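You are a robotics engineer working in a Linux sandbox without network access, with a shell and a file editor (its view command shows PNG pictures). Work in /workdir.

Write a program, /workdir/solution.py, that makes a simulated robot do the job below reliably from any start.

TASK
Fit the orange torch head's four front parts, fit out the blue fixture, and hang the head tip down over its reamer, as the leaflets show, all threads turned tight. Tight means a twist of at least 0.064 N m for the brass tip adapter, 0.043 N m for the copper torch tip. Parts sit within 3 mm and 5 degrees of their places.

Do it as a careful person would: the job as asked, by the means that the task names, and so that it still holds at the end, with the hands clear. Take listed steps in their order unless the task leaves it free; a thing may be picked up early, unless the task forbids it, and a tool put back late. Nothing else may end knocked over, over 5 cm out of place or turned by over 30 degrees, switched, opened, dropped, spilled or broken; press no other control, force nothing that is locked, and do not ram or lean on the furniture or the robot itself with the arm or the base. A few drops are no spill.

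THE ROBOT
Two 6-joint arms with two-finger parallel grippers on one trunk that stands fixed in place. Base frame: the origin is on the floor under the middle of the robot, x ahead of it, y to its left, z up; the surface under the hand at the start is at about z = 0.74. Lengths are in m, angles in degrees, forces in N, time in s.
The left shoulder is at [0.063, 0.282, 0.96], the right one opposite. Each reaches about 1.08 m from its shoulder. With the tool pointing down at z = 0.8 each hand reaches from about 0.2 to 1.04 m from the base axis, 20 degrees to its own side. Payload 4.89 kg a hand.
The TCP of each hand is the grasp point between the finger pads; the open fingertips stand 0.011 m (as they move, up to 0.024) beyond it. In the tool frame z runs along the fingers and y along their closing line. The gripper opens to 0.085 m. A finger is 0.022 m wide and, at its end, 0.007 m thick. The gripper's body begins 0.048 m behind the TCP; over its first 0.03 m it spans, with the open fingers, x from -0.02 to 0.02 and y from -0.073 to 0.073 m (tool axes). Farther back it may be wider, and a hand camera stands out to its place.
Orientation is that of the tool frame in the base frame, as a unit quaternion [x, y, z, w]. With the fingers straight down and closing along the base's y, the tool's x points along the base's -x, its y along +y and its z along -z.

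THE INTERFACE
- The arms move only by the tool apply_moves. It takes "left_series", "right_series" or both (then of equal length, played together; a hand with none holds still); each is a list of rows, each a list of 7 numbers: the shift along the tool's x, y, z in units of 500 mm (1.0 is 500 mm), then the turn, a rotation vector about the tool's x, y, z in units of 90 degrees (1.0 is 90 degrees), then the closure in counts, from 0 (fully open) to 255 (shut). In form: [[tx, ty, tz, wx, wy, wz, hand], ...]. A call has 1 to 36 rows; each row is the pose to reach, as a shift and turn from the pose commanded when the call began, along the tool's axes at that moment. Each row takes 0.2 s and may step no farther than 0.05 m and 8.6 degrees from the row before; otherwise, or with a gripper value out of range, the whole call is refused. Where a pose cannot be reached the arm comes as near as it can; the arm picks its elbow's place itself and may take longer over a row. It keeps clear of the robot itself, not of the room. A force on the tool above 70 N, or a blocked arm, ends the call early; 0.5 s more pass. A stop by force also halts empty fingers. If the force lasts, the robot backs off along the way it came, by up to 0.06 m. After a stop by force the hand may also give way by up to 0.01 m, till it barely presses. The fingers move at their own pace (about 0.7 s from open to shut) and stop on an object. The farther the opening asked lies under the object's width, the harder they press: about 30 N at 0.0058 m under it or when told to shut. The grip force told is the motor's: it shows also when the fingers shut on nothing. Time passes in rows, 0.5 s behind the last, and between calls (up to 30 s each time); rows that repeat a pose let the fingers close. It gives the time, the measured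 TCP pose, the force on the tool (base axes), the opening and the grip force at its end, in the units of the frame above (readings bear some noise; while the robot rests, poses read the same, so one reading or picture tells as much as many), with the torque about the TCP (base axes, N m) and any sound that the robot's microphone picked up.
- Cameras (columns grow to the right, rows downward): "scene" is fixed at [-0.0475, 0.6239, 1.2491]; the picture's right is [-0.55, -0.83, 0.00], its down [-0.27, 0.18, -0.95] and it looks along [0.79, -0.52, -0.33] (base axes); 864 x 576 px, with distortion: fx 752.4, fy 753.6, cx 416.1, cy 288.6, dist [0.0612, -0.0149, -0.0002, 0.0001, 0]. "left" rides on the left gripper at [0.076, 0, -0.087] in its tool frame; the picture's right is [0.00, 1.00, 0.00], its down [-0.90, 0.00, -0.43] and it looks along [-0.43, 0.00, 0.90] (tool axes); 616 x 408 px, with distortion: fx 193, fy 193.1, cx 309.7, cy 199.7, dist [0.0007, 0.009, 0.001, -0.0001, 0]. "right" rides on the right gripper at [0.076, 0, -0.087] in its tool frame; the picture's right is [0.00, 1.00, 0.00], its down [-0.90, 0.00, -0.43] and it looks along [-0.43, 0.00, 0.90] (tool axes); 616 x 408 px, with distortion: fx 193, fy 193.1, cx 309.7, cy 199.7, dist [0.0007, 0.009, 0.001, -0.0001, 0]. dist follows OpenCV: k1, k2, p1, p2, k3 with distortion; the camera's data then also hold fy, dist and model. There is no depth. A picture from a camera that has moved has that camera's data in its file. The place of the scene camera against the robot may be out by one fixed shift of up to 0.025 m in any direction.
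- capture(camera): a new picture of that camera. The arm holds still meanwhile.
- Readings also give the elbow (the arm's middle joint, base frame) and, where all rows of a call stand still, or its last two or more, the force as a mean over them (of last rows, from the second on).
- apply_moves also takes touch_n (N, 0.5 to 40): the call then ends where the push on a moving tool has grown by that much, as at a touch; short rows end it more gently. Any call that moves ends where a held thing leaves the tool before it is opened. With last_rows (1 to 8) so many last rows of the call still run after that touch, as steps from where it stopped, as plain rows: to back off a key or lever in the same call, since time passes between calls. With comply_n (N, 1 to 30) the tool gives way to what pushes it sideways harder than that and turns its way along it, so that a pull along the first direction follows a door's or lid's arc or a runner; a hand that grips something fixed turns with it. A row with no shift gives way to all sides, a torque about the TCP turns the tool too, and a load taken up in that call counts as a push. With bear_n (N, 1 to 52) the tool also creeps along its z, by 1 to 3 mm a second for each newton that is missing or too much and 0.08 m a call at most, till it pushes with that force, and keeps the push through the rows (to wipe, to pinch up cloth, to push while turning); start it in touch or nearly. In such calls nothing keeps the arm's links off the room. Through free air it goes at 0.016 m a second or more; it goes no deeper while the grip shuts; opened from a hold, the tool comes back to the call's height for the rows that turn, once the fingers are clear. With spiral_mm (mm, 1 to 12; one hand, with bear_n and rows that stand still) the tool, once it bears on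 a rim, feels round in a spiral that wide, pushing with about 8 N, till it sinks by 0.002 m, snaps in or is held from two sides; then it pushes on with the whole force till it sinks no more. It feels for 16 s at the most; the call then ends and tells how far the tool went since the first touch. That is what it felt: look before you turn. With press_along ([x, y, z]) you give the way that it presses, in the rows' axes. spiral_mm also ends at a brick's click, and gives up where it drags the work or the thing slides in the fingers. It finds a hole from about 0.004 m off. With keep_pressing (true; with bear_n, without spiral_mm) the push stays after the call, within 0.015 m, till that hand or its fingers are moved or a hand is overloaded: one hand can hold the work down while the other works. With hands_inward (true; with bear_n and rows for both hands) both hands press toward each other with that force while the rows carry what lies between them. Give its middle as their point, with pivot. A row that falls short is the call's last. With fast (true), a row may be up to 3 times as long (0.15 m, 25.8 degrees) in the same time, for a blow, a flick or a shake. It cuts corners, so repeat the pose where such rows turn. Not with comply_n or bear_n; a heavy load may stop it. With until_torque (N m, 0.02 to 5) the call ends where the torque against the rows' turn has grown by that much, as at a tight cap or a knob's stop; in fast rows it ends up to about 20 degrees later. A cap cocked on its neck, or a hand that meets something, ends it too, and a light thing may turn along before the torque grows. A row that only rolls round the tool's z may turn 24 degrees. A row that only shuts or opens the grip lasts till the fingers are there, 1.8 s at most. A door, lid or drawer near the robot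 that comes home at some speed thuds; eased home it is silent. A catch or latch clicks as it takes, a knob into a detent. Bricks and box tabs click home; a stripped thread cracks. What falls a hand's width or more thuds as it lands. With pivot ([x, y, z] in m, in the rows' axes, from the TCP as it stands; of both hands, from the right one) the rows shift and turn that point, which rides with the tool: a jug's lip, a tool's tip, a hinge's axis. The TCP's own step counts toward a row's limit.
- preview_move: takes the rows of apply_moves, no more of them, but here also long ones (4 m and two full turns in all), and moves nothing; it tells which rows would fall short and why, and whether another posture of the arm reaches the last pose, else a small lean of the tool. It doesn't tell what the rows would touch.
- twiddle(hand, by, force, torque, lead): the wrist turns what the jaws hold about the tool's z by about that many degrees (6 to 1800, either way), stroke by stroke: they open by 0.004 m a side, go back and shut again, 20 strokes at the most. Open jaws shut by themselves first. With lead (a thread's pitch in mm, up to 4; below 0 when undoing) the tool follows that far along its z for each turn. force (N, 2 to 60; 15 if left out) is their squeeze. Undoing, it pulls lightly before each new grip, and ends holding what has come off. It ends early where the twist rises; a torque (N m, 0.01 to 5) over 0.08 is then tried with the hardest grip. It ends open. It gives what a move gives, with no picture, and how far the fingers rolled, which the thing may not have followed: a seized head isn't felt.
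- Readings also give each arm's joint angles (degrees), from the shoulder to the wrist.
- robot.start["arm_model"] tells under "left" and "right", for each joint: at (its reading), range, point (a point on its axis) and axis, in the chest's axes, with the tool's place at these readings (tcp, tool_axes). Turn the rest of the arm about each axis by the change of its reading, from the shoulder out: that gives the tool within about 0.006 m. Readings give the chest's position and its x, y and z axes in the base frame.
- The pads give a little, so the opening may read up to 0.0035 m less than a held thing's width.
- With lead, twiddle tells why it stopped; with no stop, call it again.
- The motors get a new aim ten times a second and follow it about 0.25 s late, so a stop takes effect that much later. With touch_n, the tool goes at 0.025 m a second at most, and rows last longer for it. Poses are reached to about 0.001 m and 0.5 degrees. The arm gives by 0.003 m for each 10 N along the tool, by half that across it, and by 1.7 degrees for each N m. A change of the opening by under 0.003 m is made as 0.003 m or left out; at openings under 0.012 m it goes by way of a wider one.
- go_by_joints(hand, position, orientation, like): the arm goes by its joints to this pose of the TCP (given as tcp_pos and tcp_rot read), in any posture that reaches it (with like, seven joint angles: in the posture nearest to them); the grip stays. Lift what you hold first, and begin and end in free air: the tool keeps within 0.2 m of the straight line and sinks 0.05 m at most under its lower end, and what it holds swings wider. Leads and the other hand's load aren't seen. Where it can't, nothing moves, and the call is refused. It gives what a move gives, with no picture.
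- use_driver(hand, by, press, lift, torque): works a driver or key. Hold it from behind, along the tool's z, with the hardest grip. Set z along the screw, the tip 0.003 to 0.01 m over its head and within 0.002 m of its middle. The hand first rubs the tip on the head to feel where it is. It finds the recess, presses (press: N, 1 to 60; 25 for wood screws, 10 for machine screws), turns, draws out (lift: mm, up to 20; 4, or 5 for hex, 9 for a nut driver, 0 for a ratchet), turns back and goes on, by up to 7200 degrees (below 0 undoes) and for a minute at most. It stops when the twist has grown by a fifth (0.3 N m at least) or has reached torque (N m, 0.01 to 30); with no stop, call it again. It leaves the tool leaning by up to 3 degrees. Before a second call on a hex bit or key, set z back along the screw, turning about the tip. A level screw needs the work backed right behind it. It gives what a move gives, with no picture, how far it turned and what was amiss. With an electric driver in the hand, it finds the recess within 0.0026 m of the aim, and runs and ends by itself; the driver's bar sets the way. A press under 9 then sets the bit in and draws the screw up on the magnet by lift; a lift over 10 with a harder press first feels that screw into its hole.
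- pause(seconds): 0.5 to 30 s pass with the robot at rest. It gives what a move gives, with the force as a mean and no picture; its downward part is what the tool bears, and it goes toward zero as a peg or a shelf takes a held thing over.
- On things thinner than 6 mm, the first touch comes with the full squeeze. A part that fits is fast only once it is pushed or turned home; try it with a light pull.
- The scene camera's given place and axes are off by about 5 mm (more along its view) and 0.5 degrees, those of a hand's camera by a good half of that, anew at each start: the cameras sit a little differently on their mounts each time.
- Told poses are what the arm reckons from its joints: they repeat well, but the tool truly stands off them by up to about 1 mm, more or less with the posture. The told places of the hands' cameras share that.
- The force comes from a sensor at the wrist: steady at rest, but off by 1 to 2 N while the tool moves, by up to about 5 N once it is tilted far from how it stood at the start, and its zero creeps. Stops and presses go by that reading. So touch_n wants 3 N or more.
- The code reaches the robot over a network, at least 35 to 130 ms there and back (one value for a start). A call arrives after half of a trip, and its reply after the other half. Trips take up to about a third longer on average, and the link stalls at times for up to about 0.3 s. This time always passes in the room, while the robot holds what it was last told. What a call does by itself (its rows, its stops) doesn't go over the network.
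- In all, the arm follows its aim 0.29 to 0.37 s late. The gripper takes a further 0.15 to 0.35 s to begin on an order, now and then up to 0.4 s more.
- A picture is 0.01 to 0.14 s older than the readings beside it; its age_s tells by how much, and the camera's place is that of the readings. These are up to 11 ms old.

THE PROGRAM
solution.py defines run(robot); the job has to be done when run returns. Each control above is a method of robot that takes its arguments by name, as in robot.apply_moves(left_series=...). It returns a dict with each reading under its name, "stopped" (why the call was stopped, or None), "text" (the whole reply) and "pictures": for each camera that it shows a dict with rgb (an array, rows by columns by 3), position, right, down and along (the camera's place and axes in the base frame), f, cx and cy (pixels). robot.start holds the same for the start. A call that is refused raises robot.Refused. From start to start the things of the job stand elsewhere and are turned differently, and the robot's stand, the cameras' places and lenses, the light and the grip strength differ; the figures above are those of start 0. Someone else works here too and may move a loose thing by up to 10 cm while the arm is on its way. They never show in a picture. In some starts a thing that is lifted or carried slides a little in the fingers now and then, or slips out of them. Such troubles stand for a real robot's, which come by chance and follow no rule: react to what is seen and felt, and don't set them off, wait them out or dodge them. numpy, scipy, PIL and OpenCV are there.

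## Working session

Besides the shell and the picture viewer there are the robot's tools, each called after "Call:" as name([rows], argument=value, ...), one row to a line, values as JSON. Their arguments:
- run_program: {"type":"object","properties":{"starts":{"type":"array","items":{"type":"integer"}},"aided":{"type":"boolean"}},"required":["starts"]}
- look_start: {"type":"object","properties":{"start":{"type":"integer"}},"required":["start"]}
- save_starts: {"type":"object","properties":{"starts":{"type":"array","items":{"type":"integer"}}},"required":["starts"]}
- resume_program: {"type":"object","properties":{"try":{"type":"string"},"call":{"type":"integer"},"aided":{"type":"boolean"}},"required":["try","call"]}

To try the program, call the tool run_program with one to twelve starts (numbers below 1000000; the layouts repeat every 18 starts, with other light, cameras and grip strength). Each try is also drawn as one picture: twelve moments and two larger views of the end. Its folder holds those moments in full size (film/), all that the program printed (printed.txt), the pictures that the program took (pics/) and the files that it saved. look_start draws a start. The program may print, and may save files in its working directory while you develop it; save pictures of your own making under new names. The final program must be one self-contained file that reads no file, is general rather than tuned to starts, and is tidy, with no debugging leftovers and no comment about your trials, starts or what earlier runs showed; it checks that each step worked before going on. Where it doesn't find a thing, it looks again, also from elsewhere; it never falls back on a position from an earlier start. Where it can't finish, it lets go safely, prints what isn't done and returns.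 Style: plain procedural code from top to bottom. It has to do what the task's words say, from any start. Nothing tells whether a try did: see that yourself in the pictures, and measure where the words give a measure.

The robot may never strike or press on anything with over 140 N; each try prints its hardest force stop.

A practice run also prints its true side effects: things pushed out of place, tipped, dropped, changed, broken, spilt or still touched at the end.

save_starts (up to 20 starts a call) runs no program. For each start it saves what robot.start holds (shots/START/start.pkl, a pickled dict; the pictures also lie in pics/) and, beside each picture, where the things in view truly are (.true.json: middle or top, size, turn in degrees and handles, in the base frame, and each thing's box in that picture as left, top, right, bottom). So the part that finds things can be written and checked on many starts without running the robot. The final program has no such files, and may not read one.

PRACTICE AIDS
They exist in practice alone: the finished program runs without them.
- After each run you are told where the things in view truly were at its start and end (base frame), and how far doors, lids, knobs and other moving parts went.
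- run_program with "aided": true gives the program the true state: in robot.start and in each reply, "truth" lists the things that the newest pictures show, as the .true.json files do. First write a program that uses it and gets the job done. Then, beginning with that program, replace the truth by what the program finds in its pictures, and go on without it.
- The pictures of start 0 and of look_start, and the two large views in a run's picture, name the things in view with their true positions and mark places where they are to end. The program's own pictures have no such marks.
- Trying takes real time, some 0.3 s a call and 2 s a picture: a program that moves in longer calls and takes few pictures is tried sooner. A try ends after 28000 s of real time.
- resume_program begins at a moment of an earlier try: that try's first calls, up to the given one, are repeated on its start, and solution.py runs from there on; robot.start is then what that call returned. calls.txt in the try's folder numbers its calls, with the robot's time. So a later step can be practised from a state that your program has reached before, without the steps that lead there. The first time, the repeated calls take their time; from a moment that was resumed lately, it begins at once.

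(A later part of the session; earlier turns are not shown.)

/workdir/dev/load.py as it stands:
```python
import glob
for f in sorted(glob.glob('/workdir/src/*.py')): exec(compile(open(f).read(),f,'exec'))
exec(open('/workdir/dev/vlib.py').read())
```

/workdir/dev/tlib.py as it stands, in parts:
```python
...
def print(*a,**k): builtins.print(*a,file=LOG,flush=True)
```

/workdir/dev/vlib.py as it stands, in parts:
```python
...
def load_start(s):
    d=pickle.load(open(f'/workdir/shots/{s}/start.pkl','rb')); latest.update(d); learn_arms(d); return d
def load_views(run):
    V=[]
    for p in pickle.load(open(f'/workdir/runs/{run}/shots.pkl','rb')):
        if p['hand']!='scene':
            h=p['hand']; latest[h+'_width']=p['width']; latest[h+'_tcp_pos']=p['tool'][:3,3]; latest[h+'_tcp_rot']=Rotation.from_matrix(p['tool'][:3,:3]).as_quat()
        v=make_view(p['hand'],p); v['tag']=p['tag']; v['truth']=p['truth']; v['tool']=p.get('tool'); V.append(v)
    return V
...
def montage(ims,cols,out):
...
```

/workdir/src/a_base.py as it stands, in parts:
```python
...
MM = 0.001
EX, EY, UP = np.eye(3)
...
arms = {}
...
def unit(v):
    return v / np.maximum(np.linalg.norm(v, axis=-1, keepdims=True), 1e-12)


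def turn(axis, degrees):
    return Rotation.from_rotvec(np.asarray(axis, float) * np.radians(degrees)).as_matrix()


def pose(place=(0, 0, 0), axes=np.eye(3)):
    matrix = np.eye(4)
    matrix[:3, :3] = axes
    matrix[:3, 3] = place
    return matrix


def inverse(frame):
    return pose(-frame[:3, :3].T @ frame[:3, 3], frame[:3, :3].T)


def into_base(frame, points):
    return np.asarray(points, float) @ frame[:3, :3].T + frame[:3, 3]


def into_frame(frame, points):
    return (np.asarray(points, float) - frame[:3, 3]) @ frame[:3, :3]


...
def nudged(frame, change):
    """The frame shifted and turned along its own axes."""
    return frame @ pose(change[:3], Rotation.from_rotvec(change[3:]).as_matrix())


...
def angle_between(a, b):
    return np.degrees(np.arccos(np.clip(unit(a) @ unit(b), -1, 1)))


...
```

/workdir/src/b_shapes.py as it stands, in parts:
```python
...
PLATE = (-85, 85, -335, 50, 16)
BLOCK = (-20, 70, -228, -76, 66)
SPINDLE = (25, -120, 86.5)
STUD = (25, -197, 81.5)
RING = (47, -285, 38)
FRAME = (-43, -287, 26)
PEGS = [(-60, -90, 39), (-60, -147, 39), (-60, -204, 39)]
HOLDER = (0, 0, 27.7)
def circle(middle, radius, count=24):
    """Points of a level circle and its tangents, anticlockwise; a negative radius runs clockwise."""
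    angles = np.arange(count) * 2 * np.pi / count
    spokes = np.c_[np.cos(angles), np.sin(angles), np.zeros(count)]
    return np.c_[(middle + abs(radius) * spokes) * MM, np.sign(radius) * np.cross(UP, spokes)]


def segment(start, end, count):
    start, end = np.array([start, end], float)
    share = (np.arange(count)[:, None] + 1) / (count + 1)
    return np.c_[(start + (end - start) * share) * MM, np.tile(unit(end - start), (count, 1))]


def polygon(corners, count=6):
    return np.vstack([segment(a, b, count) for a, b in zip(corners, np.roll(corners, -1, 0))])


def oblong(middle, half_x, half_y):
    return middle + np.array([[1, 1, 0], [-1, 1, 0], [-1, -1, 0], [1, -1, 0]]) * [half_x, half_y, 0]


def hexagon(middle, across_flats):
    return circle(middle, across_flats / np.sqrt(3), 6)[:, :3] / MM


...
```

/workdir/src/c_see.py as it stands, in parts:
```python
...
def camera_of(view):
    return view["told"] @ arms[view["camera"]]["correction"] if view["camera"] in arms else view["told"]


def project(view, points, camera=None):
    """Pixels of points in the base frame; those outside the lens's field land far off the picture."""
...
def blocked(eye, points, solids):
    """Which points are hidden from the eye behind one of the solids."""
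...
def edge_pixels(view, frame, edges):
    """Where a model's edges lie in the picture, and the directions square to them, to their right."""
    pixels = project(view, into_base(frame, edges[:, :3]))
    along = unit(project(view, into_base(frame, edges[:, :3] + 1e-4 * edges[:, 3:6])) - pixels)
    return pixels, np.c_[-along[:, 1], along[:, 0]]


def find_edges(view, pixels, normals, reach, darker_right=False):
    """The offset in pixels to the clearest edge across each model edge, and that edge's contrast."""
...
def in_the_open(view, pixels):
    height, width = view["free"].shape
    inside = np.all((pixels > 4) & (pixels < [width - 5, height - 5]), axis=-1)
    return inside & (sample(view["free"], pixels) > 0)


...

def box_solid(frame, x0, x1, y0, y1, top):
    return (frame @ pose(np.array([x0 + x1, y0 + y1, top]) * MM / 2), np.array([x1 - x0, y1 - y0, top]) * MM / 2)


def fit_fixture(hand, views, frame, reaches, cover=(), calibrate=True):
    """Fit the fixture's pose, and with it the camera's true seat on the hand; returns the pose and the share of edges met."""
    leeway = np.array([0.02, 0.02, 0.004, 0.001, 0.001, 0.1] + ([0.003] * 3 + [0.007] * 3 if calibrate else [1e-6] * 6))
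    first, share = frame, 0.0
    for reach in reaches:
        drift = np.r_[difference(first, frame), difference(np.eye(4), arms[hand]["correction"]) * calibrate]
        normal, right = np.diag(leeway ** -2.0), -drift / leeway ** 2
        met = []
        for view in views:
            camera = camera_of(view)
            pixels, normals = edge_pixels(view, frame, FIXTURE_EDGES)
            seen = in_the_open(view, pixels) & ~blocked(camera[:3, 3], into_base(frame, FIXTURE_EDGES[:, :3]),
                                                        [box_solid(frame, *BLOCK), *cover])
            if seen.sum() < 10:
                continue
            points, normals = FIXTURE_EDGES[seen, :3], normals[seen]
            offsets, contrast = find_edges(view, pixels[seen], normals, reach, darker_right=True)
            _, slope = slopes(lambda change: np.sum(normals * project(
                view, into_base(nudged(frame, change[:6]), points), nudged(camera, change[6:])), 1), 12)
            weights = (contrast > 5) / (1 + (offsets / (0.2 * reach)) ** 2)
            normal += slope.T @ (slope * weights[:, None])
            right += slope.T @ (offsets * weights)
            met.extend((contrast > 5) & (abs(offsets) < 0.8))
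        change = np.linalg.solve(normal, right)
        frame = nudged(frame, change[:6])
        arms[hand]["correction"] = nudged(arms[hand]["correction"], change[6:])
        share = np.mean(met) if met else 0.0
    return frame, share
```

View /workdir/v/a.png

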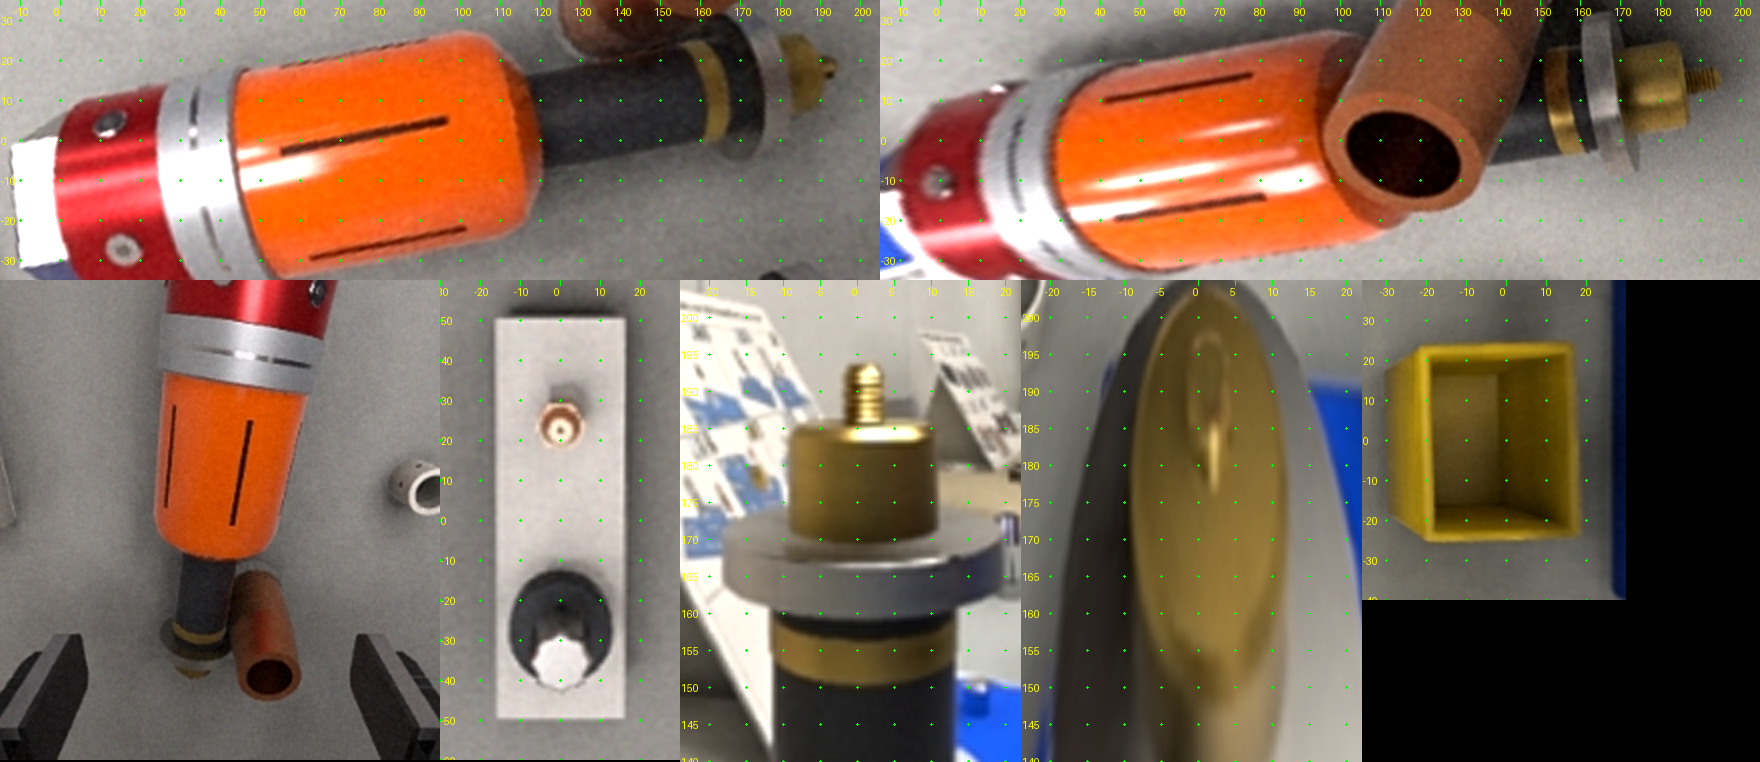

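```bash
cd /workdir; cat >> src/b_shapes.py <<'EOF'


# ---------------------------------------------------------------- the parts

# Each part is a stack of sections along its own z, in mm: from, to, radius there and there,
# colour, and number of flats (with flats, the radius is that of the circle which touches them).
SECTIONS = {
    "head": [(0, 12, 23, 23, "grey", 6), (12, 34, 26.5, 26.5, "red", 0), (34, 49, 27.5, 27.5, "grey", 0),
             (49, 109, 26, 26, "copper", 0), (109, 118, 26, 18, "copper", 0), (118, 154, 12, 12, "dark", 0),
             (154, 159, 12.5, 12.5, "brass", 0), (159, 164, 12, 12, "dark", 0), (164, 170, 19, 19, "grey", 0),
             (170, 186, 10, 10, "brass", 0), (186, 194, 2.7, 2.7, "brass", 0)],
    "adapter": [(0, 32, 6, 6, "brass", 6)],
    "diffuser": [(0, 22, 10, 10, "grey", 0)],
    "tip": [(0, 6, 2.7, 2.7, "copper", 0), (6, 22, 4.8, 4.8, "copper", 6), (22, 29, 4.4, 2.4, "copper", 0)],
    "nozzle": [(0, 9, 13.3, 13.3, "grey", 0), (9, 46, 13, 13, "copper", 0), (46, 72, 13, 11.2, "copper", 0)],
    "reamer": [(0, 14, 5.3, 5.3, "dark", 0), (14, 22, 12.5, 12.5, "dark", 0), (22, 38, 6.5, 6.5, "grey", 0)],
    "rest": [(0, 22, 26, 26, "grey", 0), (22, 80, 25, 25, "open", 0), (80, 120, 26, 26, "grey", 0)],
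    "spray cup": [(0, 14, 11, 11, "brass", 0), (14, 26, 11, 17, "brass", 0)],
    "flask": [(0, 70, 19, 19, "grey", 0), (70, 78, 19, 10, "grey", 0), (78, 93, 11, 11, "red", 0)],
    "spatter cup": [(0, 34, 20, 20, "brass", 4)],
    "reserve": [(0, 46, 13, 13, "chrome", 0), (46, 72, 13, 11.2, "chrome", 0)],
}
# The mouths of the bores: height and radius.
MOUTHS = {"adapter": [(0, 3), (32, 3)], "diffuser": [(0, 7.3), (22, 7.3)], "nozzle": [(0, 10.5), (72, 8.2)],
          "rest": [(0, 20), (120, 16.5)], "spray cup": [(0, 5.5), (26, 14)], "spatter cup": [(34, 17)],
          "reserve": [(0, 10.5), (72, 8.2)]}
CUP_STRETCH = 5


def length_of(kind):
    return SECTIONS[kind][-1][1] * MM


def corners_of(z, radius, flats):
    middle = np.array([0, 0, z])
    return hexagon(middle, 2 * radius) if flats == 6 else oblong(middle, radius, radius + CUP_STRETCH)


def rim(z, radius, flats):
    if flats:
        return polygon(corners_of(z, radius, flats), 2 + int(radius / 4))
    return circle(np.array([0, 0, z]), radius, int(10 + 1.3 * radius))


@functools.cache
def rims_of(kind):
    """The edges of a part that do not depend on where it is seen from; the last column marks a bore's mouth."""
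    sections, found = SECTIONS[kind], []
    for below, (z0, z1, r0, r1, colour, flats), above in zip([None] + sections, sections, sections[1:] + [None]):
        if colour != "open":
            if below is None or abs(below[3] - r0) > 0.6:
                found.append(rim(z0, r0, flats))
            if above is None or abs(above[2] - r1) > 0.6 or above[4] != colour:
                found.append(rim(z1, r1, flats))
    mouths = [rim(z, radius, 4 * (kind == "spatter cup")) for z, radius in MOUTHS.get(kind, [])]
    return np.vstack([np.c_[edges, np.full(len(edges), k >= len(found))] for k, edges in enumerate(found + mouths)])


def inside(kind, points, margin=0.3):
    """Which points, given in the part's frame, lie within its outer shape."""
    x, y, z = np.moveaxis(np.asarray(points) / MM, -1, 0)
    spread = {0: np.hypot(x, y)}
    within = np.zeros(x.shape, bool)
    for z0, z1, r0, r1, _, flats in SECTIONS[kind]:
        if flats not in spread:
            spread[flats] = (np.maximum(abs(y), 0.866 * abs(x) + 0.5 * abs(y)) if flats == 6
                             else np.maximum(abs(x), abs(y) - CUP_STRETCH))
        within |= (z > z0 + 0.05) & (z < z1 - 0.05) & (spread[flats] < r0 + (r1 - r0) * (z - z0) / (z1 - z0) - margin)
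    return within


def unshaded(kind, points, eye):
    """Which points of a part its own body does not hide."""
    steps = np.array([1, 2, 4, 6, 9, 13, 18, 24, 32, 42, 55, 70, 90]) * MM
    return ~inside(kind, points[:, None] + unit(eye - points)[:, None] * steps[:, None]).any(1)


def outline(kind, eye):
    """The edges of a part that show from the eye, all in the part's frame."""
    sides = []
    ex, ey, ez = eye / MM
    for z0, z1, r0, r1, colour, flats in SECTIONS[kind]:
        count = int(1.8 * np.sqrt(z1 - z0)) - 2
        cosine = (r0 + (r1 - r0) / (z1 - z0) * (ez - z0)) / max(np.hypot(ex, ey), 1e-6)
        if flats:
            corners = corners_of(z0, r0, flats)
            facing = np.sum(np.cross(np.roll(corners, -1, 0) - corners, UP) * (eye / MM - corners), 1) > 0
            sides += [segment(corner, corner + UP * (z1 - z0), count) for corner in corners[facing != np.roll(facing, 1)]]
        elif colour != "open" and abs(cosine) < 0.97:
            for angle in np.arctan2(ey, ex) + np.array([-1, 1]) * np.arccos(cosine):
                spoke = np.array([np.cos(angle), np.sin(angle), 0])
                sides.append(segment(r0 * spoke + z0 * UP, r1 * spoke + z1 * UP, count))
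    edges = np.vstack([rims_of(kind)] + [np.c_[side, np.zeros(len(side))] for side in sides])
    return edges[unshaded(kind, edges[:, :3], eye)]
EOF
sed -i '1i import functools\n' src/a_base.py
cat >> src/c_see.py <<'EOF'


def visible_outline(view, kind, frame, cover):
    """The part's edges that this view shows, with their pixels and normals."""
    eye = camera_of(view)[:3, 3]
    edges = outline(kind, into_frame(frame, eye))
    pixels, normals = edge_pixels(view, frame, edges)
    seen = in_the_open(view, pixels) & ~blocked(eye, into_base(frame, edges[:, :3]), cover)
    return edges[seen], pixels[seen], normals[seen]


def fit_part(views, kind, frame, leeway, reaches=(4, 3, 2, 1.5, 1.5), cover=(), pivot=None):
    """Move a part's model onto its edges in the views.

    Leeway tells how far it may be off along (m) and about (rad) the pivot's axes, by default those
    of the base at the part's middle. Returns the pose and the share of edges met.
    """
    if pivot is None:
        pivot = pose(into_base(frame, UP * length_of(kind) / 2))
    seat, change, share = inverse(pivot) @ frame, np.zeros(6), 0.0
    stiffness = np.maximum(leeway, 1e-6) ** -2.0
    for reach in reaches:
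        normal, right, met = np.diag(stiffness), -stiffness * change, []
        trials = [nudged(pivot, change + step) @ seat for step in 1e-5 * np.eye(6)]
        for view in views:
            edges, pixels, normals = visible_outline(view, kind, frame, cover)
            if len(edges) < 6:
                continue
            offsets, contrast = find_edges(view, pixels, normals, reach)
            moved = project(view, np.array([into_base(trial, edges[:, :3]) for trial in trials]))
            slope = np.sum((moved - pixels) * normals, 2).T / 1e-5
            weights = contrast ** 2 / (contrast ** 2 + 64) / (1 + (offsets / (0.3 * reach)) ** 2)
            normal += slope.T @ (slope * weights[:, None])
            right += slope.T @ (offsets * weights)
            met.extend((contrast > 3) & (abs(offsets) < 0.8))
        change = change + np.linalg.solve(normal, right)
        frame = nudged(pivot, change) @ seat
        share = np.mean(met) if met else 0.0
    return frame, share
EOF
cat >> dev/vlib.py <<'EOF'
KIND={'reamer':'reamer','head rest':'rest','small oil flask':'flask','yellow spatter cup':'spatter cup','silver reserve nozzle':'reserve','orange torch head':'head','brass spray cup':'spray cup','brass tip adapter':'adapter','white gas diffuser':'diffuser','copper torch tip':'tip','copper torch nozzle':'nozzle'}
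def overlay(v,kind,F,size=300,gain=1.3,pad=10,label=None):
    e,px,n=visible_outline(v,kind,F,())
    al=project(v,into_base(F,rims_of(kind)[:,:3])); al=al[al[:,0]>-500]
    if len(al)==0: al=np.array([[0,0],[616,408.]])
    al=np.clip(al,0,[616,408]); c=(al.min(0)+al.max(0))/2; half=(al.max(0)-al.min(0)).max()/2+pad; s=size/(2*half)
    M=np.array([[s,0,-s*(c[0]-half)],[0,s,-s*(c[1]-half)]])
    im=cv2.warpAffine(np.clip(v['rgb']*gain,0,255).astype(np.uint8),M,(size,size),flags=cv2.INTER_CUBIC)
    for u in px@M[:,:2].T+M[:,2]: cv2.circle(im,tuple(np.round(u).astype(int).tolist()),1,(0,255,0),-1)
    im=Image.fromarray(im)
    if label: ImageDraw.Draw(im).text((3,3),label,fill=(255,255,0))
    return im
def truth_frame(t):
    k=KIND[t['name']]
    R=turn(UP,t['yaw']+(90 if k=='spatter cup' else 0))
    return pose(np.array(t['centre'])-R[:,2]*length_of(k)/2,R)
EOF
cat > /tmp/t.py <<'EOF'
exec(open('dev/load.py').read())
load_start(0); V=load_views('006_start0')
for h,c in pickle.load(open('dev/corr0.pkl','rb')).items(): arms[h]['correction']=c
def truth_of(v):
    name=v['tag'].rstrip('0123456789'); c=camera_of(v)
    return min([t for t in v['truth'] if t['name']==name],key=lambda t:angle_between(c[:3,2],t['centre']-c[:3,3]))
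def dims(vs,k,F):
    rows={}
    for v in vs:
        e,px,n=visible_outline(v,k,F,()); o,c=find_edges(v,px,n,2.5)
        for d,nm in ((unit(e[:,:3]*[1,1,0]),0),(UP,1)):
            s=np.sum((project(v,into_base(F,e[:,:3]+d*1e-4))-px)*n,1)*10
            if nm==0: sr=s
            else: sz=s
        for i in range(len(e)):
            if c[i]>6:
                z=e[i,2]*1000; sec=[s for s in SECTIONS[k] if s[0]-.01<=z<=s[1]+.01][0]
                key=('side',sec[0]) if abs(e[i,5])>.3 else ('rim',round(z),round(np.hypot(*e[i,:2])*1000) if not sec[5] else -int(e[i,6]))
                rows.setdefault(key,[]).append((sr[i],sz[i]*(key[0]=='rim'),o[i]))
    out=[]
    for key,r in sorted(rows.items()):
        r=np.array(r); w=np.ones(len(r))
        if len(r)<12: continue
        for it in range(8):
            x=np.linalg.solve(r[:,:2].T@(r[:,:2]*w[:,None])+0.3*np.eye(2),r[:,:2].T@(r[:,2]*w)); w=1/(1+((r[:,:2]@x-r[:,2])/.4)**2)
        out.append('%s dr%.1f dz%.1f'%(key[0][0]+','.join(map(str,key[1:])),*x))
    print('    ',' | '.join(out))
ims=[]
for tag in dict.fromkeys(v['tag'] for v in V):
    if tag in('far','scene'): continue
    vs=[v for v in V if v['tag']==tag]; t=truth_of(vs[0]); k=KIND[t['name']]; T=truth_frame(t)
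    F,sh=fit_part(vs,k,T,[.005,.005,.002,0,0,0.1])
    print(k,((F[:3,3]-T[:3,3])*1000).round(1),round(sh,2),'single:',*[((fit_part([v],k,F,[.005,.005,0,0,0,0.1])[0][:2,3]-F[:2,3])*1000).round(1) for v in vs[:5]])
    dims(vs,k,F); ims.append(overlay(vs[0],k,F,250))
load_start(1); V=load_views('006_start1')
for h,c in pickle.load(open('dev/corr1.pkl','rb')).items(): arms[h]['correction']=c
vs=[v for v in V if 'orange' in v['tag']]
R=turn(UP,80)@turn(EY,93)@turn(UP,30)
F,sh=fit_part(vs,'head',pose([0.616,0.334,0.766]-R[:,2]*.097,R),[.01,.01,.003,.1,.1,.1],(8,8,6,4,3,2,2,1.5)); print(F,sh); dims(vs,'head',F)
ims.append(overlay(vs[4],'head',F,250))
montage(ims,7,'v/a.png')
EOF
python3 /tmp/t.py
```

```text
reamer [-0.5 -1.  -0.2] 0.54 single: [0.2 0. ] [-0.   0.1] [-0.2 -0.5] [ 0. -0.] [ 0.1 -0.2]
     r14,12 dr-0.2 dz-0.0 | r22,6 dr-0.9 dz-0.4 | r22,12 dr0.0 dz-0.5 | r38,6 dr-0.7 dz-0.6 | r38,7 dr-0.8 dz-0.7 | s14 dr-0.1 dz0.0 | s22 dr0.4 dz0.0
head [-0.2 -1.1 -0.1] 0.45 single: [ 0.  -0.2] [ 0.2 -0.3] [ 0.  -0.1] [-0.4 -0. ] [-0.7 -0.6]
     r0,0 dr-0.4 dz0.2 | r12,0 dr0.6 dz-0.3 | r34,27 dr0.5 dz-0.1 | r34,28 dr0.5 dz0.2 | r49,26 dr0.1 dz0.5 | r49,27 dr-0.0 dz1.6 | r49,28 dr0.1 dz2.2 | r118,12 dr0.6 dz-1.3 | r118,18 dr-0.2 dz0.2 | r154,12 dr0.8 dz1.3 | r159,12 dr0.2 dz1.0 | r164,12 dr-0.0 dz1.3 | r164,19 dr-0.2 dz0.8 | r170,10 dr-0.2 dz1.0 | r170,19 dr-0.1 dz0.9 | r186,3 dr0.2 dz-0.2 | r186,10 dr-0.1 dz-0.3 | r194,3 dr0.0 dz-0.4 | s0 dr0.0 dz0.0 | s12 dr0.8 dz0.0 | s34 dr0.5 dz0.0 | s49 dr0.0 dz0.0 | s109 dr-1.2 dz0.0 | s118 dr0.2 dz0.0 | s154 dr0.2 dz0.0 | s164 dr-0.1 dz0.0 | s170 dr0.0 dz0.0 | s186 dr-0.0 dz0.0
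spray cup [ 0.  -1.4 -0.7] 0.92 single: [-0.1  0.1] [0.2 0.1] [-0.  -0.2] [-0.1  0.2] [ 0.1 -0. ]
     r0,11 dr-0.1 dz0.2 | r26,14 dr-0.2 dz-0.0 | r26,17 dr-0.0 dz-0.1 | s0 dr-0.3 dz0.0 | s14 dr-0.2 dz0.0
adapter [ 0.  -1.7 -0.9] 0.76 single: [-0.4  0.2] [-0.  -0.1] [0.1 0.1] [-0.3 -0.1] [ 0.3 -0.3]
     r0,0 dr0.6 dz0.6 | r32,-1 dr-0.1 dz-0.1 | r32,0 dr0.2 dz0.0 | s0 dr-0.3 dz0.0
diffuser [ 0.  -1.3 -1.3] 0.87 single: [-0.1 -0.1] [0.  0.1] [-0.  -0.1] [ 0.1 -0.2] [0.  0.1]
     r0,10 dr-0.1 dz0.5 | r22,7 dr-0.1 dz-0.1 | r22,10 dr-0.1 dz0.1 | s0 dr-0.2 dz0.0
tip [-0.  -1.2 -0.6] 0.67 single: [-0.  -0.1] [-0.2  0.3] [-0.1 -0.2] [0.5 0. ] [ 0.1 -0.2]
     r6,5 dr0.2 dz1.1 | r29,2 dr-0.0 dz-0.3 | s6 dr-0.1 dz0.0 | s22 dr0.1 dz0.0
nozzle [-0.2 -1.2 -0.7] 0.68 single: [0.1 0.1] [ 0.  -0.1] [-0.  -0.1] [-0.2 -0.5] [-0.3  0.3]
     r0,13 dr0.1 dz-0.6 | r9,13 dr-0.4 dz1.9 | r72,8 dr0.0 dz-0.1 | r72,11 dr0.4 dz-0.1 | s0 dr-0.7 dz0.0 | s9 dr0.3 dz0.0 | s46 dr0.2 dz0.0
rest [-0.2 -0.2 -0.6] 0.35 single: [0.1 0.2] [ 0.  -0.3] [-0.9  0. ] [-0.3  0.7] [-0.4 -0.5]
     r0,26 dr-0.3 dz-0.6 | r22,26 dr0.6 dz-0.9 | r80,26 dr-0.2 dz0.5 | r120,16 dr-0.2 dz-0.0 | r120,26 dr-0.3 dz-0.0 | s0 dr0.1 dz0.0 | s80 dr-0.2 dz0.0
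flask [-0.3 -0.6  0.5] 0.56 single: [ 0.3 -0.1] [-0. -0.] [-0.3 -0.3] [0.3 0.5] [ 0.  -0.1]
     r0,19 dr0.0 dz1.0 | r78,11 dr-0.2 dz0.2 | r93,11 dr-0.4 dz-0.4 | s0 dr0.1 dz0.0 | s78 dr-0.1 dz0.0
spatter cup [-0.4 -0.5 -0.9] 0.46 single: [-0.5 -0.3] [-1.  -0.2] [-0.5 -0.2] [-0.8 -0.3] [0.2 0.2]
     r0,0 dr-0.1 dz0.0 | r34,-1 dr0.5 dz-0.1 | r34,0 dr-0.1 dz-0.3 | s0 dr-0.6 dz0.0
reserve [-1.  -0.2 -0.7] 0.6 single: [ 0.2 -0.1] [0.  0.1] [-0.1  0.1] [-0.1 -0.3] [-0.4  0.2]
     r72,8 dr0.1 dz-0.0 | r72,11 dr0.3 dz-0.0 | s0 dr0.3 dz0.0 | s46 dr0.3 dz0.0
reserve [-0.9 -0.3 -0.6] 0.63 single: [-0.1 -0. ] [0.1 0. ] [-0.1  0.3] [ 0.  -0.2] [-0.3 -0. ]
     r72,8 dr0.1 dz-0.0 | r72,11 dr0.3 dz-0.1 | s0 dr0.1 dz0.0 | s46 dr0.3 dz0.0
reserve [-0.6 -0.5 -0.9] 0.57 single: [-0.1 -0.1] [0.1 0.2] [-0.1  0.3] [-0.1 -0.5] [-0.1 -0.2]
     r72,8 dr0.1 dz-0.0 | r72,11 dr0.3 dz-0.1 | s0 dr0.3 dz0.0 | s46 dr0.3 dz0.0
[[-0.3576 -0.9228  0.1432  0.6021]
 [ 0.0136  0.1482  0.9889  0.2395]
 [-0.9338  0.3556 -0.0405  0.77  ]
 [ 0.      0.      0.      1.    ]] 0.45767888307155324
     r0,0 dr-0.9 dz-0.5 | r12,0 dr0.2 dz-0.7 | r34,26 dr1.2 dz0.0 | r34,27 dr0.3 dz0.0 | r34,28 dr0.3 dz0.1 | r49,26 dr0.8 dz-0.0 | r49,28 dr-0.0 dz0.3 | r118,12 dr-0.3 dz0.7 | r118,18 dr-0.4 dz-0.5 | r154,12 dr0.7 dz1.1 | r159,12 dr0.4 dz1.3 | r164,12 dr0.1 dz-0.3 | r164,19 dr-0.2 dz1.2 | r170,10 dr0.9 dz0.4 | r170,19 dr0.1 dz1.0 | r186,10 dr-0.5 dz-0.7 | r194,3 dr-0.7 dz-0.5 | s0 dr-0.0 dz0.0 | s12 dr0.2 dz0.0 | s34 dr0.1 dz0.0 | s49 dr-0.1 dz0.0 | s109 dr-1.4 dz0.0 | s118 dr0.0 dz0.0 | s154 dr0.4 dz0.0 | s159 dr0.6 dz0.0 | s164 dr-0.1 dz0.0 | s170 dr-0.1 dz0.0 | s186 dr0.0 dz0.0
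(1750, 500)
```

View /workdir/v/a.png

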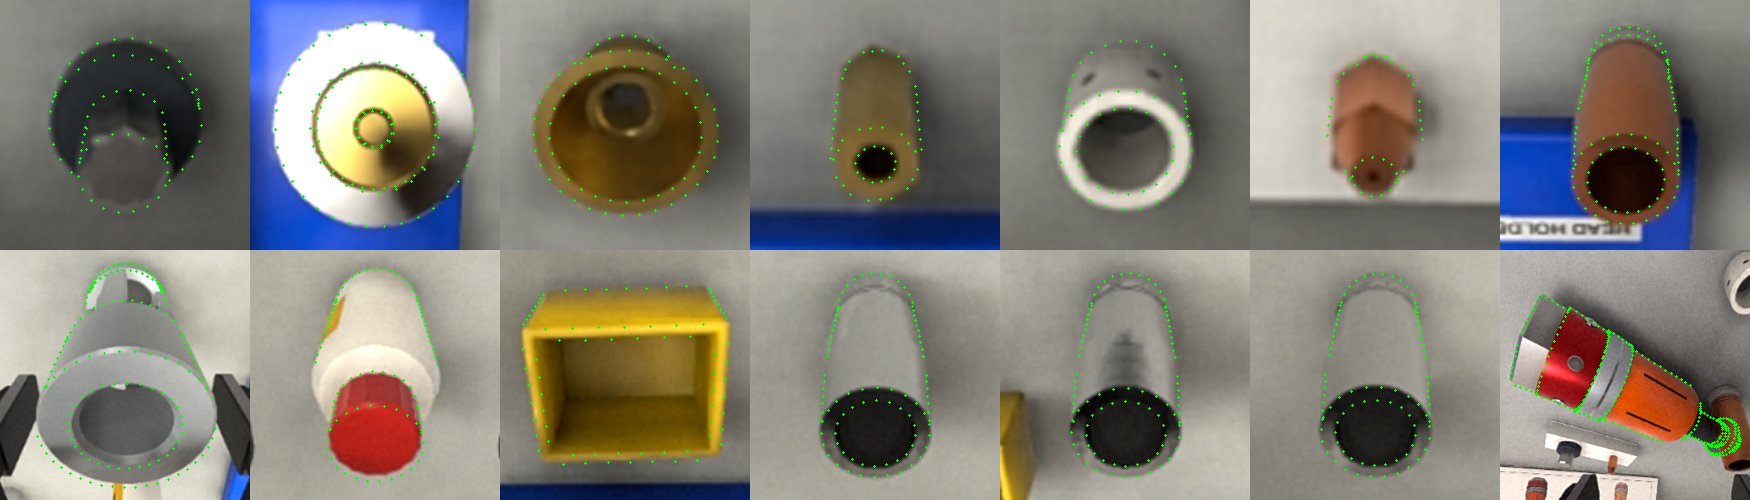

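```bash
cd /workdir; python3 - <<'EOF'
s=open('src/b_shapes.py').read()
a=s.index('SECTIONS = {'); b=s.index('CUP_STRETCH = 5')
s=s[:a]+'''SECTIONS = {
    "head": [(0, 12, 22.8, 22.8, "grey", 6), (12, 34, 27, 27, "red", 0), (34, 50, 28, 28, "grey", 0),
             (50, 107, 26, 26, "copper", 0), (107, 118, 26, 17.6, "copper", 0), (118, 155, 12, 12, "dark", 0),
             (155, 160, 12.6, 12.6, "brass", 0), (160, 165, 12.1, 12.1, "dark", 0), (165, 171, 19, 19, "grey", 0),
             (171, 186, 10, 10, "brass", 0), (186, 194, 2.7, 2.7, "brass", 0)],
    "adapter": [(0, 32, 6, 6, "brass", 6)],
    "diffuser": [(0, 22, 10, 10, "grey", 0)],
    "tip": [(0, 7, 2.7, 2.7, "copper", 0), (7, 22, 4.8, 4.8, "copper", 6), (22, 29, 4.4, 2.4, "copper", 0)],
    "nozzle": [(0, 11, 13, 13, "grey", 0), (11, 46, 13.4, 13.4, "copper", 0), (46, 72, 13.4, 11.5, "copper", 0)],
    "reamer": [(0, 14, 5.3, 5.3, "dark", 0), (14, 21.7, 12.5, 12.5, "dark", 0), (21.7, 38, 6.6, 6.6, "grey", 0)],
    "rest": [(0, 21.5, 26, 26, "grey", 0), (21.5, 80, 25, 25, "open", 0), (80, 120, 25.9, 25.9, "grey", 0)],
    "spray cup": [(0, 14, 10.9, 10.9, "brass", 0), (14, 26, 10.9, 17, "brass", 0)],
    "flask": [(0, 70, 19, 19, "grey", 0), (70, 78, 19, 10.4, "grey", 0), (78, 93, 10.8, 10.8, "red", 0)],
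    "spatter cup": [(0, 34, 20, 20, "brass", 4)],
    "reserve": [(0, 46, 13.4, 13.4, "chrome", 0), (46, 72, 13.4, 11.5, "chrome", 0)],
}
# The mouths of the bores: height and radius.
MOUTHS = {"adapter": [(0, 3), (32, 3)], "diffuser": [(0, 7.25), (22, 7.25)], "nozzle": [(0, 10.5), (72, 8.25)],
          "rest": [(0, 20), (120, 16.3)], "spray cup": [(0, 5.5), (26, 13.9)], "spatter cup": [(34, 17.5)],
          "reserve": [(0, 10.5), (72, 8.25)]}
'''+s[b:]
s+='''

@functools.cache
def skin_of(kind):
    """Points spread over a part's sides, and the colour at each."""
    points, colours = [], []
    for z0, z1, r0, r1, colour, flats in SECTIONS[kind]:
        rings = int(np.ceil((z1 - z0) / (4 + max(r0, r1) / 4)))
        for share in (np.arange(rings) + 0.5) / rings:
            z, radius = z0 + share * (z1 - z0), r0 + share * (r1 - r0)
            ring = polygon(corners_of(z, radius, flats), 7 - flats) if flats else circle(z * UP, radius, 10)
            points.append(ring[:, :3])
            colours += [colour] * len(ring)
    return np.vstack(points), np.array(colours)


def hull_of(kind):
    """Balls of no size all over the part, for keeping it clear of other things."""
    points = np.vstack([skin_of(kind)[0], rims_of(kind)[::2, :3]])
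    return np.c_[points, np.zeros(len(points))]


def solids_of(kind, frame):
    solids = []
    for z0, z1, r0, r1, _, flats in SECTIONS[kind]:
        across = [r0, r0 + CUP_STRETCH] if flats == 4 else [max(r0, r1) * (1.155 if flats else 1)]
        solids.append((frame @ pose(UP * (z0 + z1) / 2 * MM), np.array(across + [(z1 - z0) / 2]) * MM))
    return solids


def box_solid(frame, x0, x1, y0, y1, top):
    return frame @ pose(np.array([x0 + x1, y0 + y1, top]) * MM / 2), np.array([x1 - x0, y1 - y0, top]) * MM / 2


def fixture_solids(frame):
    posts = [(HOLDER, 34), (SPINDLE, 19), (STUD, 5), (RING, 23)] + [(peg, 10) for peg in PEGS]
    return [box_solid(frame, *PLATE), box_solid(frame, *BLOCK),
            box_solid(frame, FRAME[0] - 24, FRAME[0] + 24, FRAME[1] - 29, FRAME[1] + 29, FRAME[2]),
            *[(frame @ pose(np.array([x, y, top / 2]) * MM), np.array([radius, top / 2]) * MM)
              for (x, y, top), radius in posts]]
'''
open('src/b_shapes.py','w').write(s)
s=open('src/c_see.py').read()
a=s.index('def box_solid'); b=s.index('def fit_fixture')
open('src/c_see.py','w').write(s[:a]+s[b:])
EOF
cat > /tmp/t.py <<'EOF'
exec(open('dev/load.py').read())
load_start(1); V=load_views('006_start1')
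for h,c in pickle.load(open('dev/corr1.pkl','rb')).items(): arms[h]['correction']=c
F=pose([0.675,0.1355,0.74])
def drawbox(im,v,sol,s):
    f,h=sol; C=np.array([[a,b,c] for a in(-1,1) for b in(-1,1) for c in(-1,1)])
    for a in C:
        for b in C:
            if abs(a-b).sum()==2:
                for u in project(v,into_base(f,np.linspace(a*h,b*h,25))): cv2.circle(im,tuple(np.round(u*s+.5).astype(int).tolist()),1,(255,0,0),-1)
ims=[]
tip=[v for v in V if 'tip' in v['tag']]
for v,crop in ((V[5],(200,520,330,900)),(V[13],(0,320,300,870)),(tip[3],(200,520,400,850)),(V[0],(150,560,200,1000)),(V[1],(150,560,300,1100))):
    im=cv2.resize(v['rgb'],None,fx=2,fy=2,interpolation=cv2.INTER_CUBIC)
    drawbox(im,v,box_solid(F,*BLOCK),2); drawbox(im,v,box_solid(F,39,71,115,215,18),2)
    for c,yaw in (([0.95,0.252,0.873],-71),([0.993,-0.226,0.873],-92)):
        drawbox(im,v,(pose(c,turn(UP,yaw+90))@pose([-0.025,0,0],turn(EY,28)),np.array([0.0001,0.21,0.15])),2)
    ims.append(Image.fromarray(im[crop[0]:crop[1],crop[2]:crop[3]]))
montage(ims,3,'v/a.png')
EOF
python3 /tmp/t.py
```

```text
(1600, 730)
```

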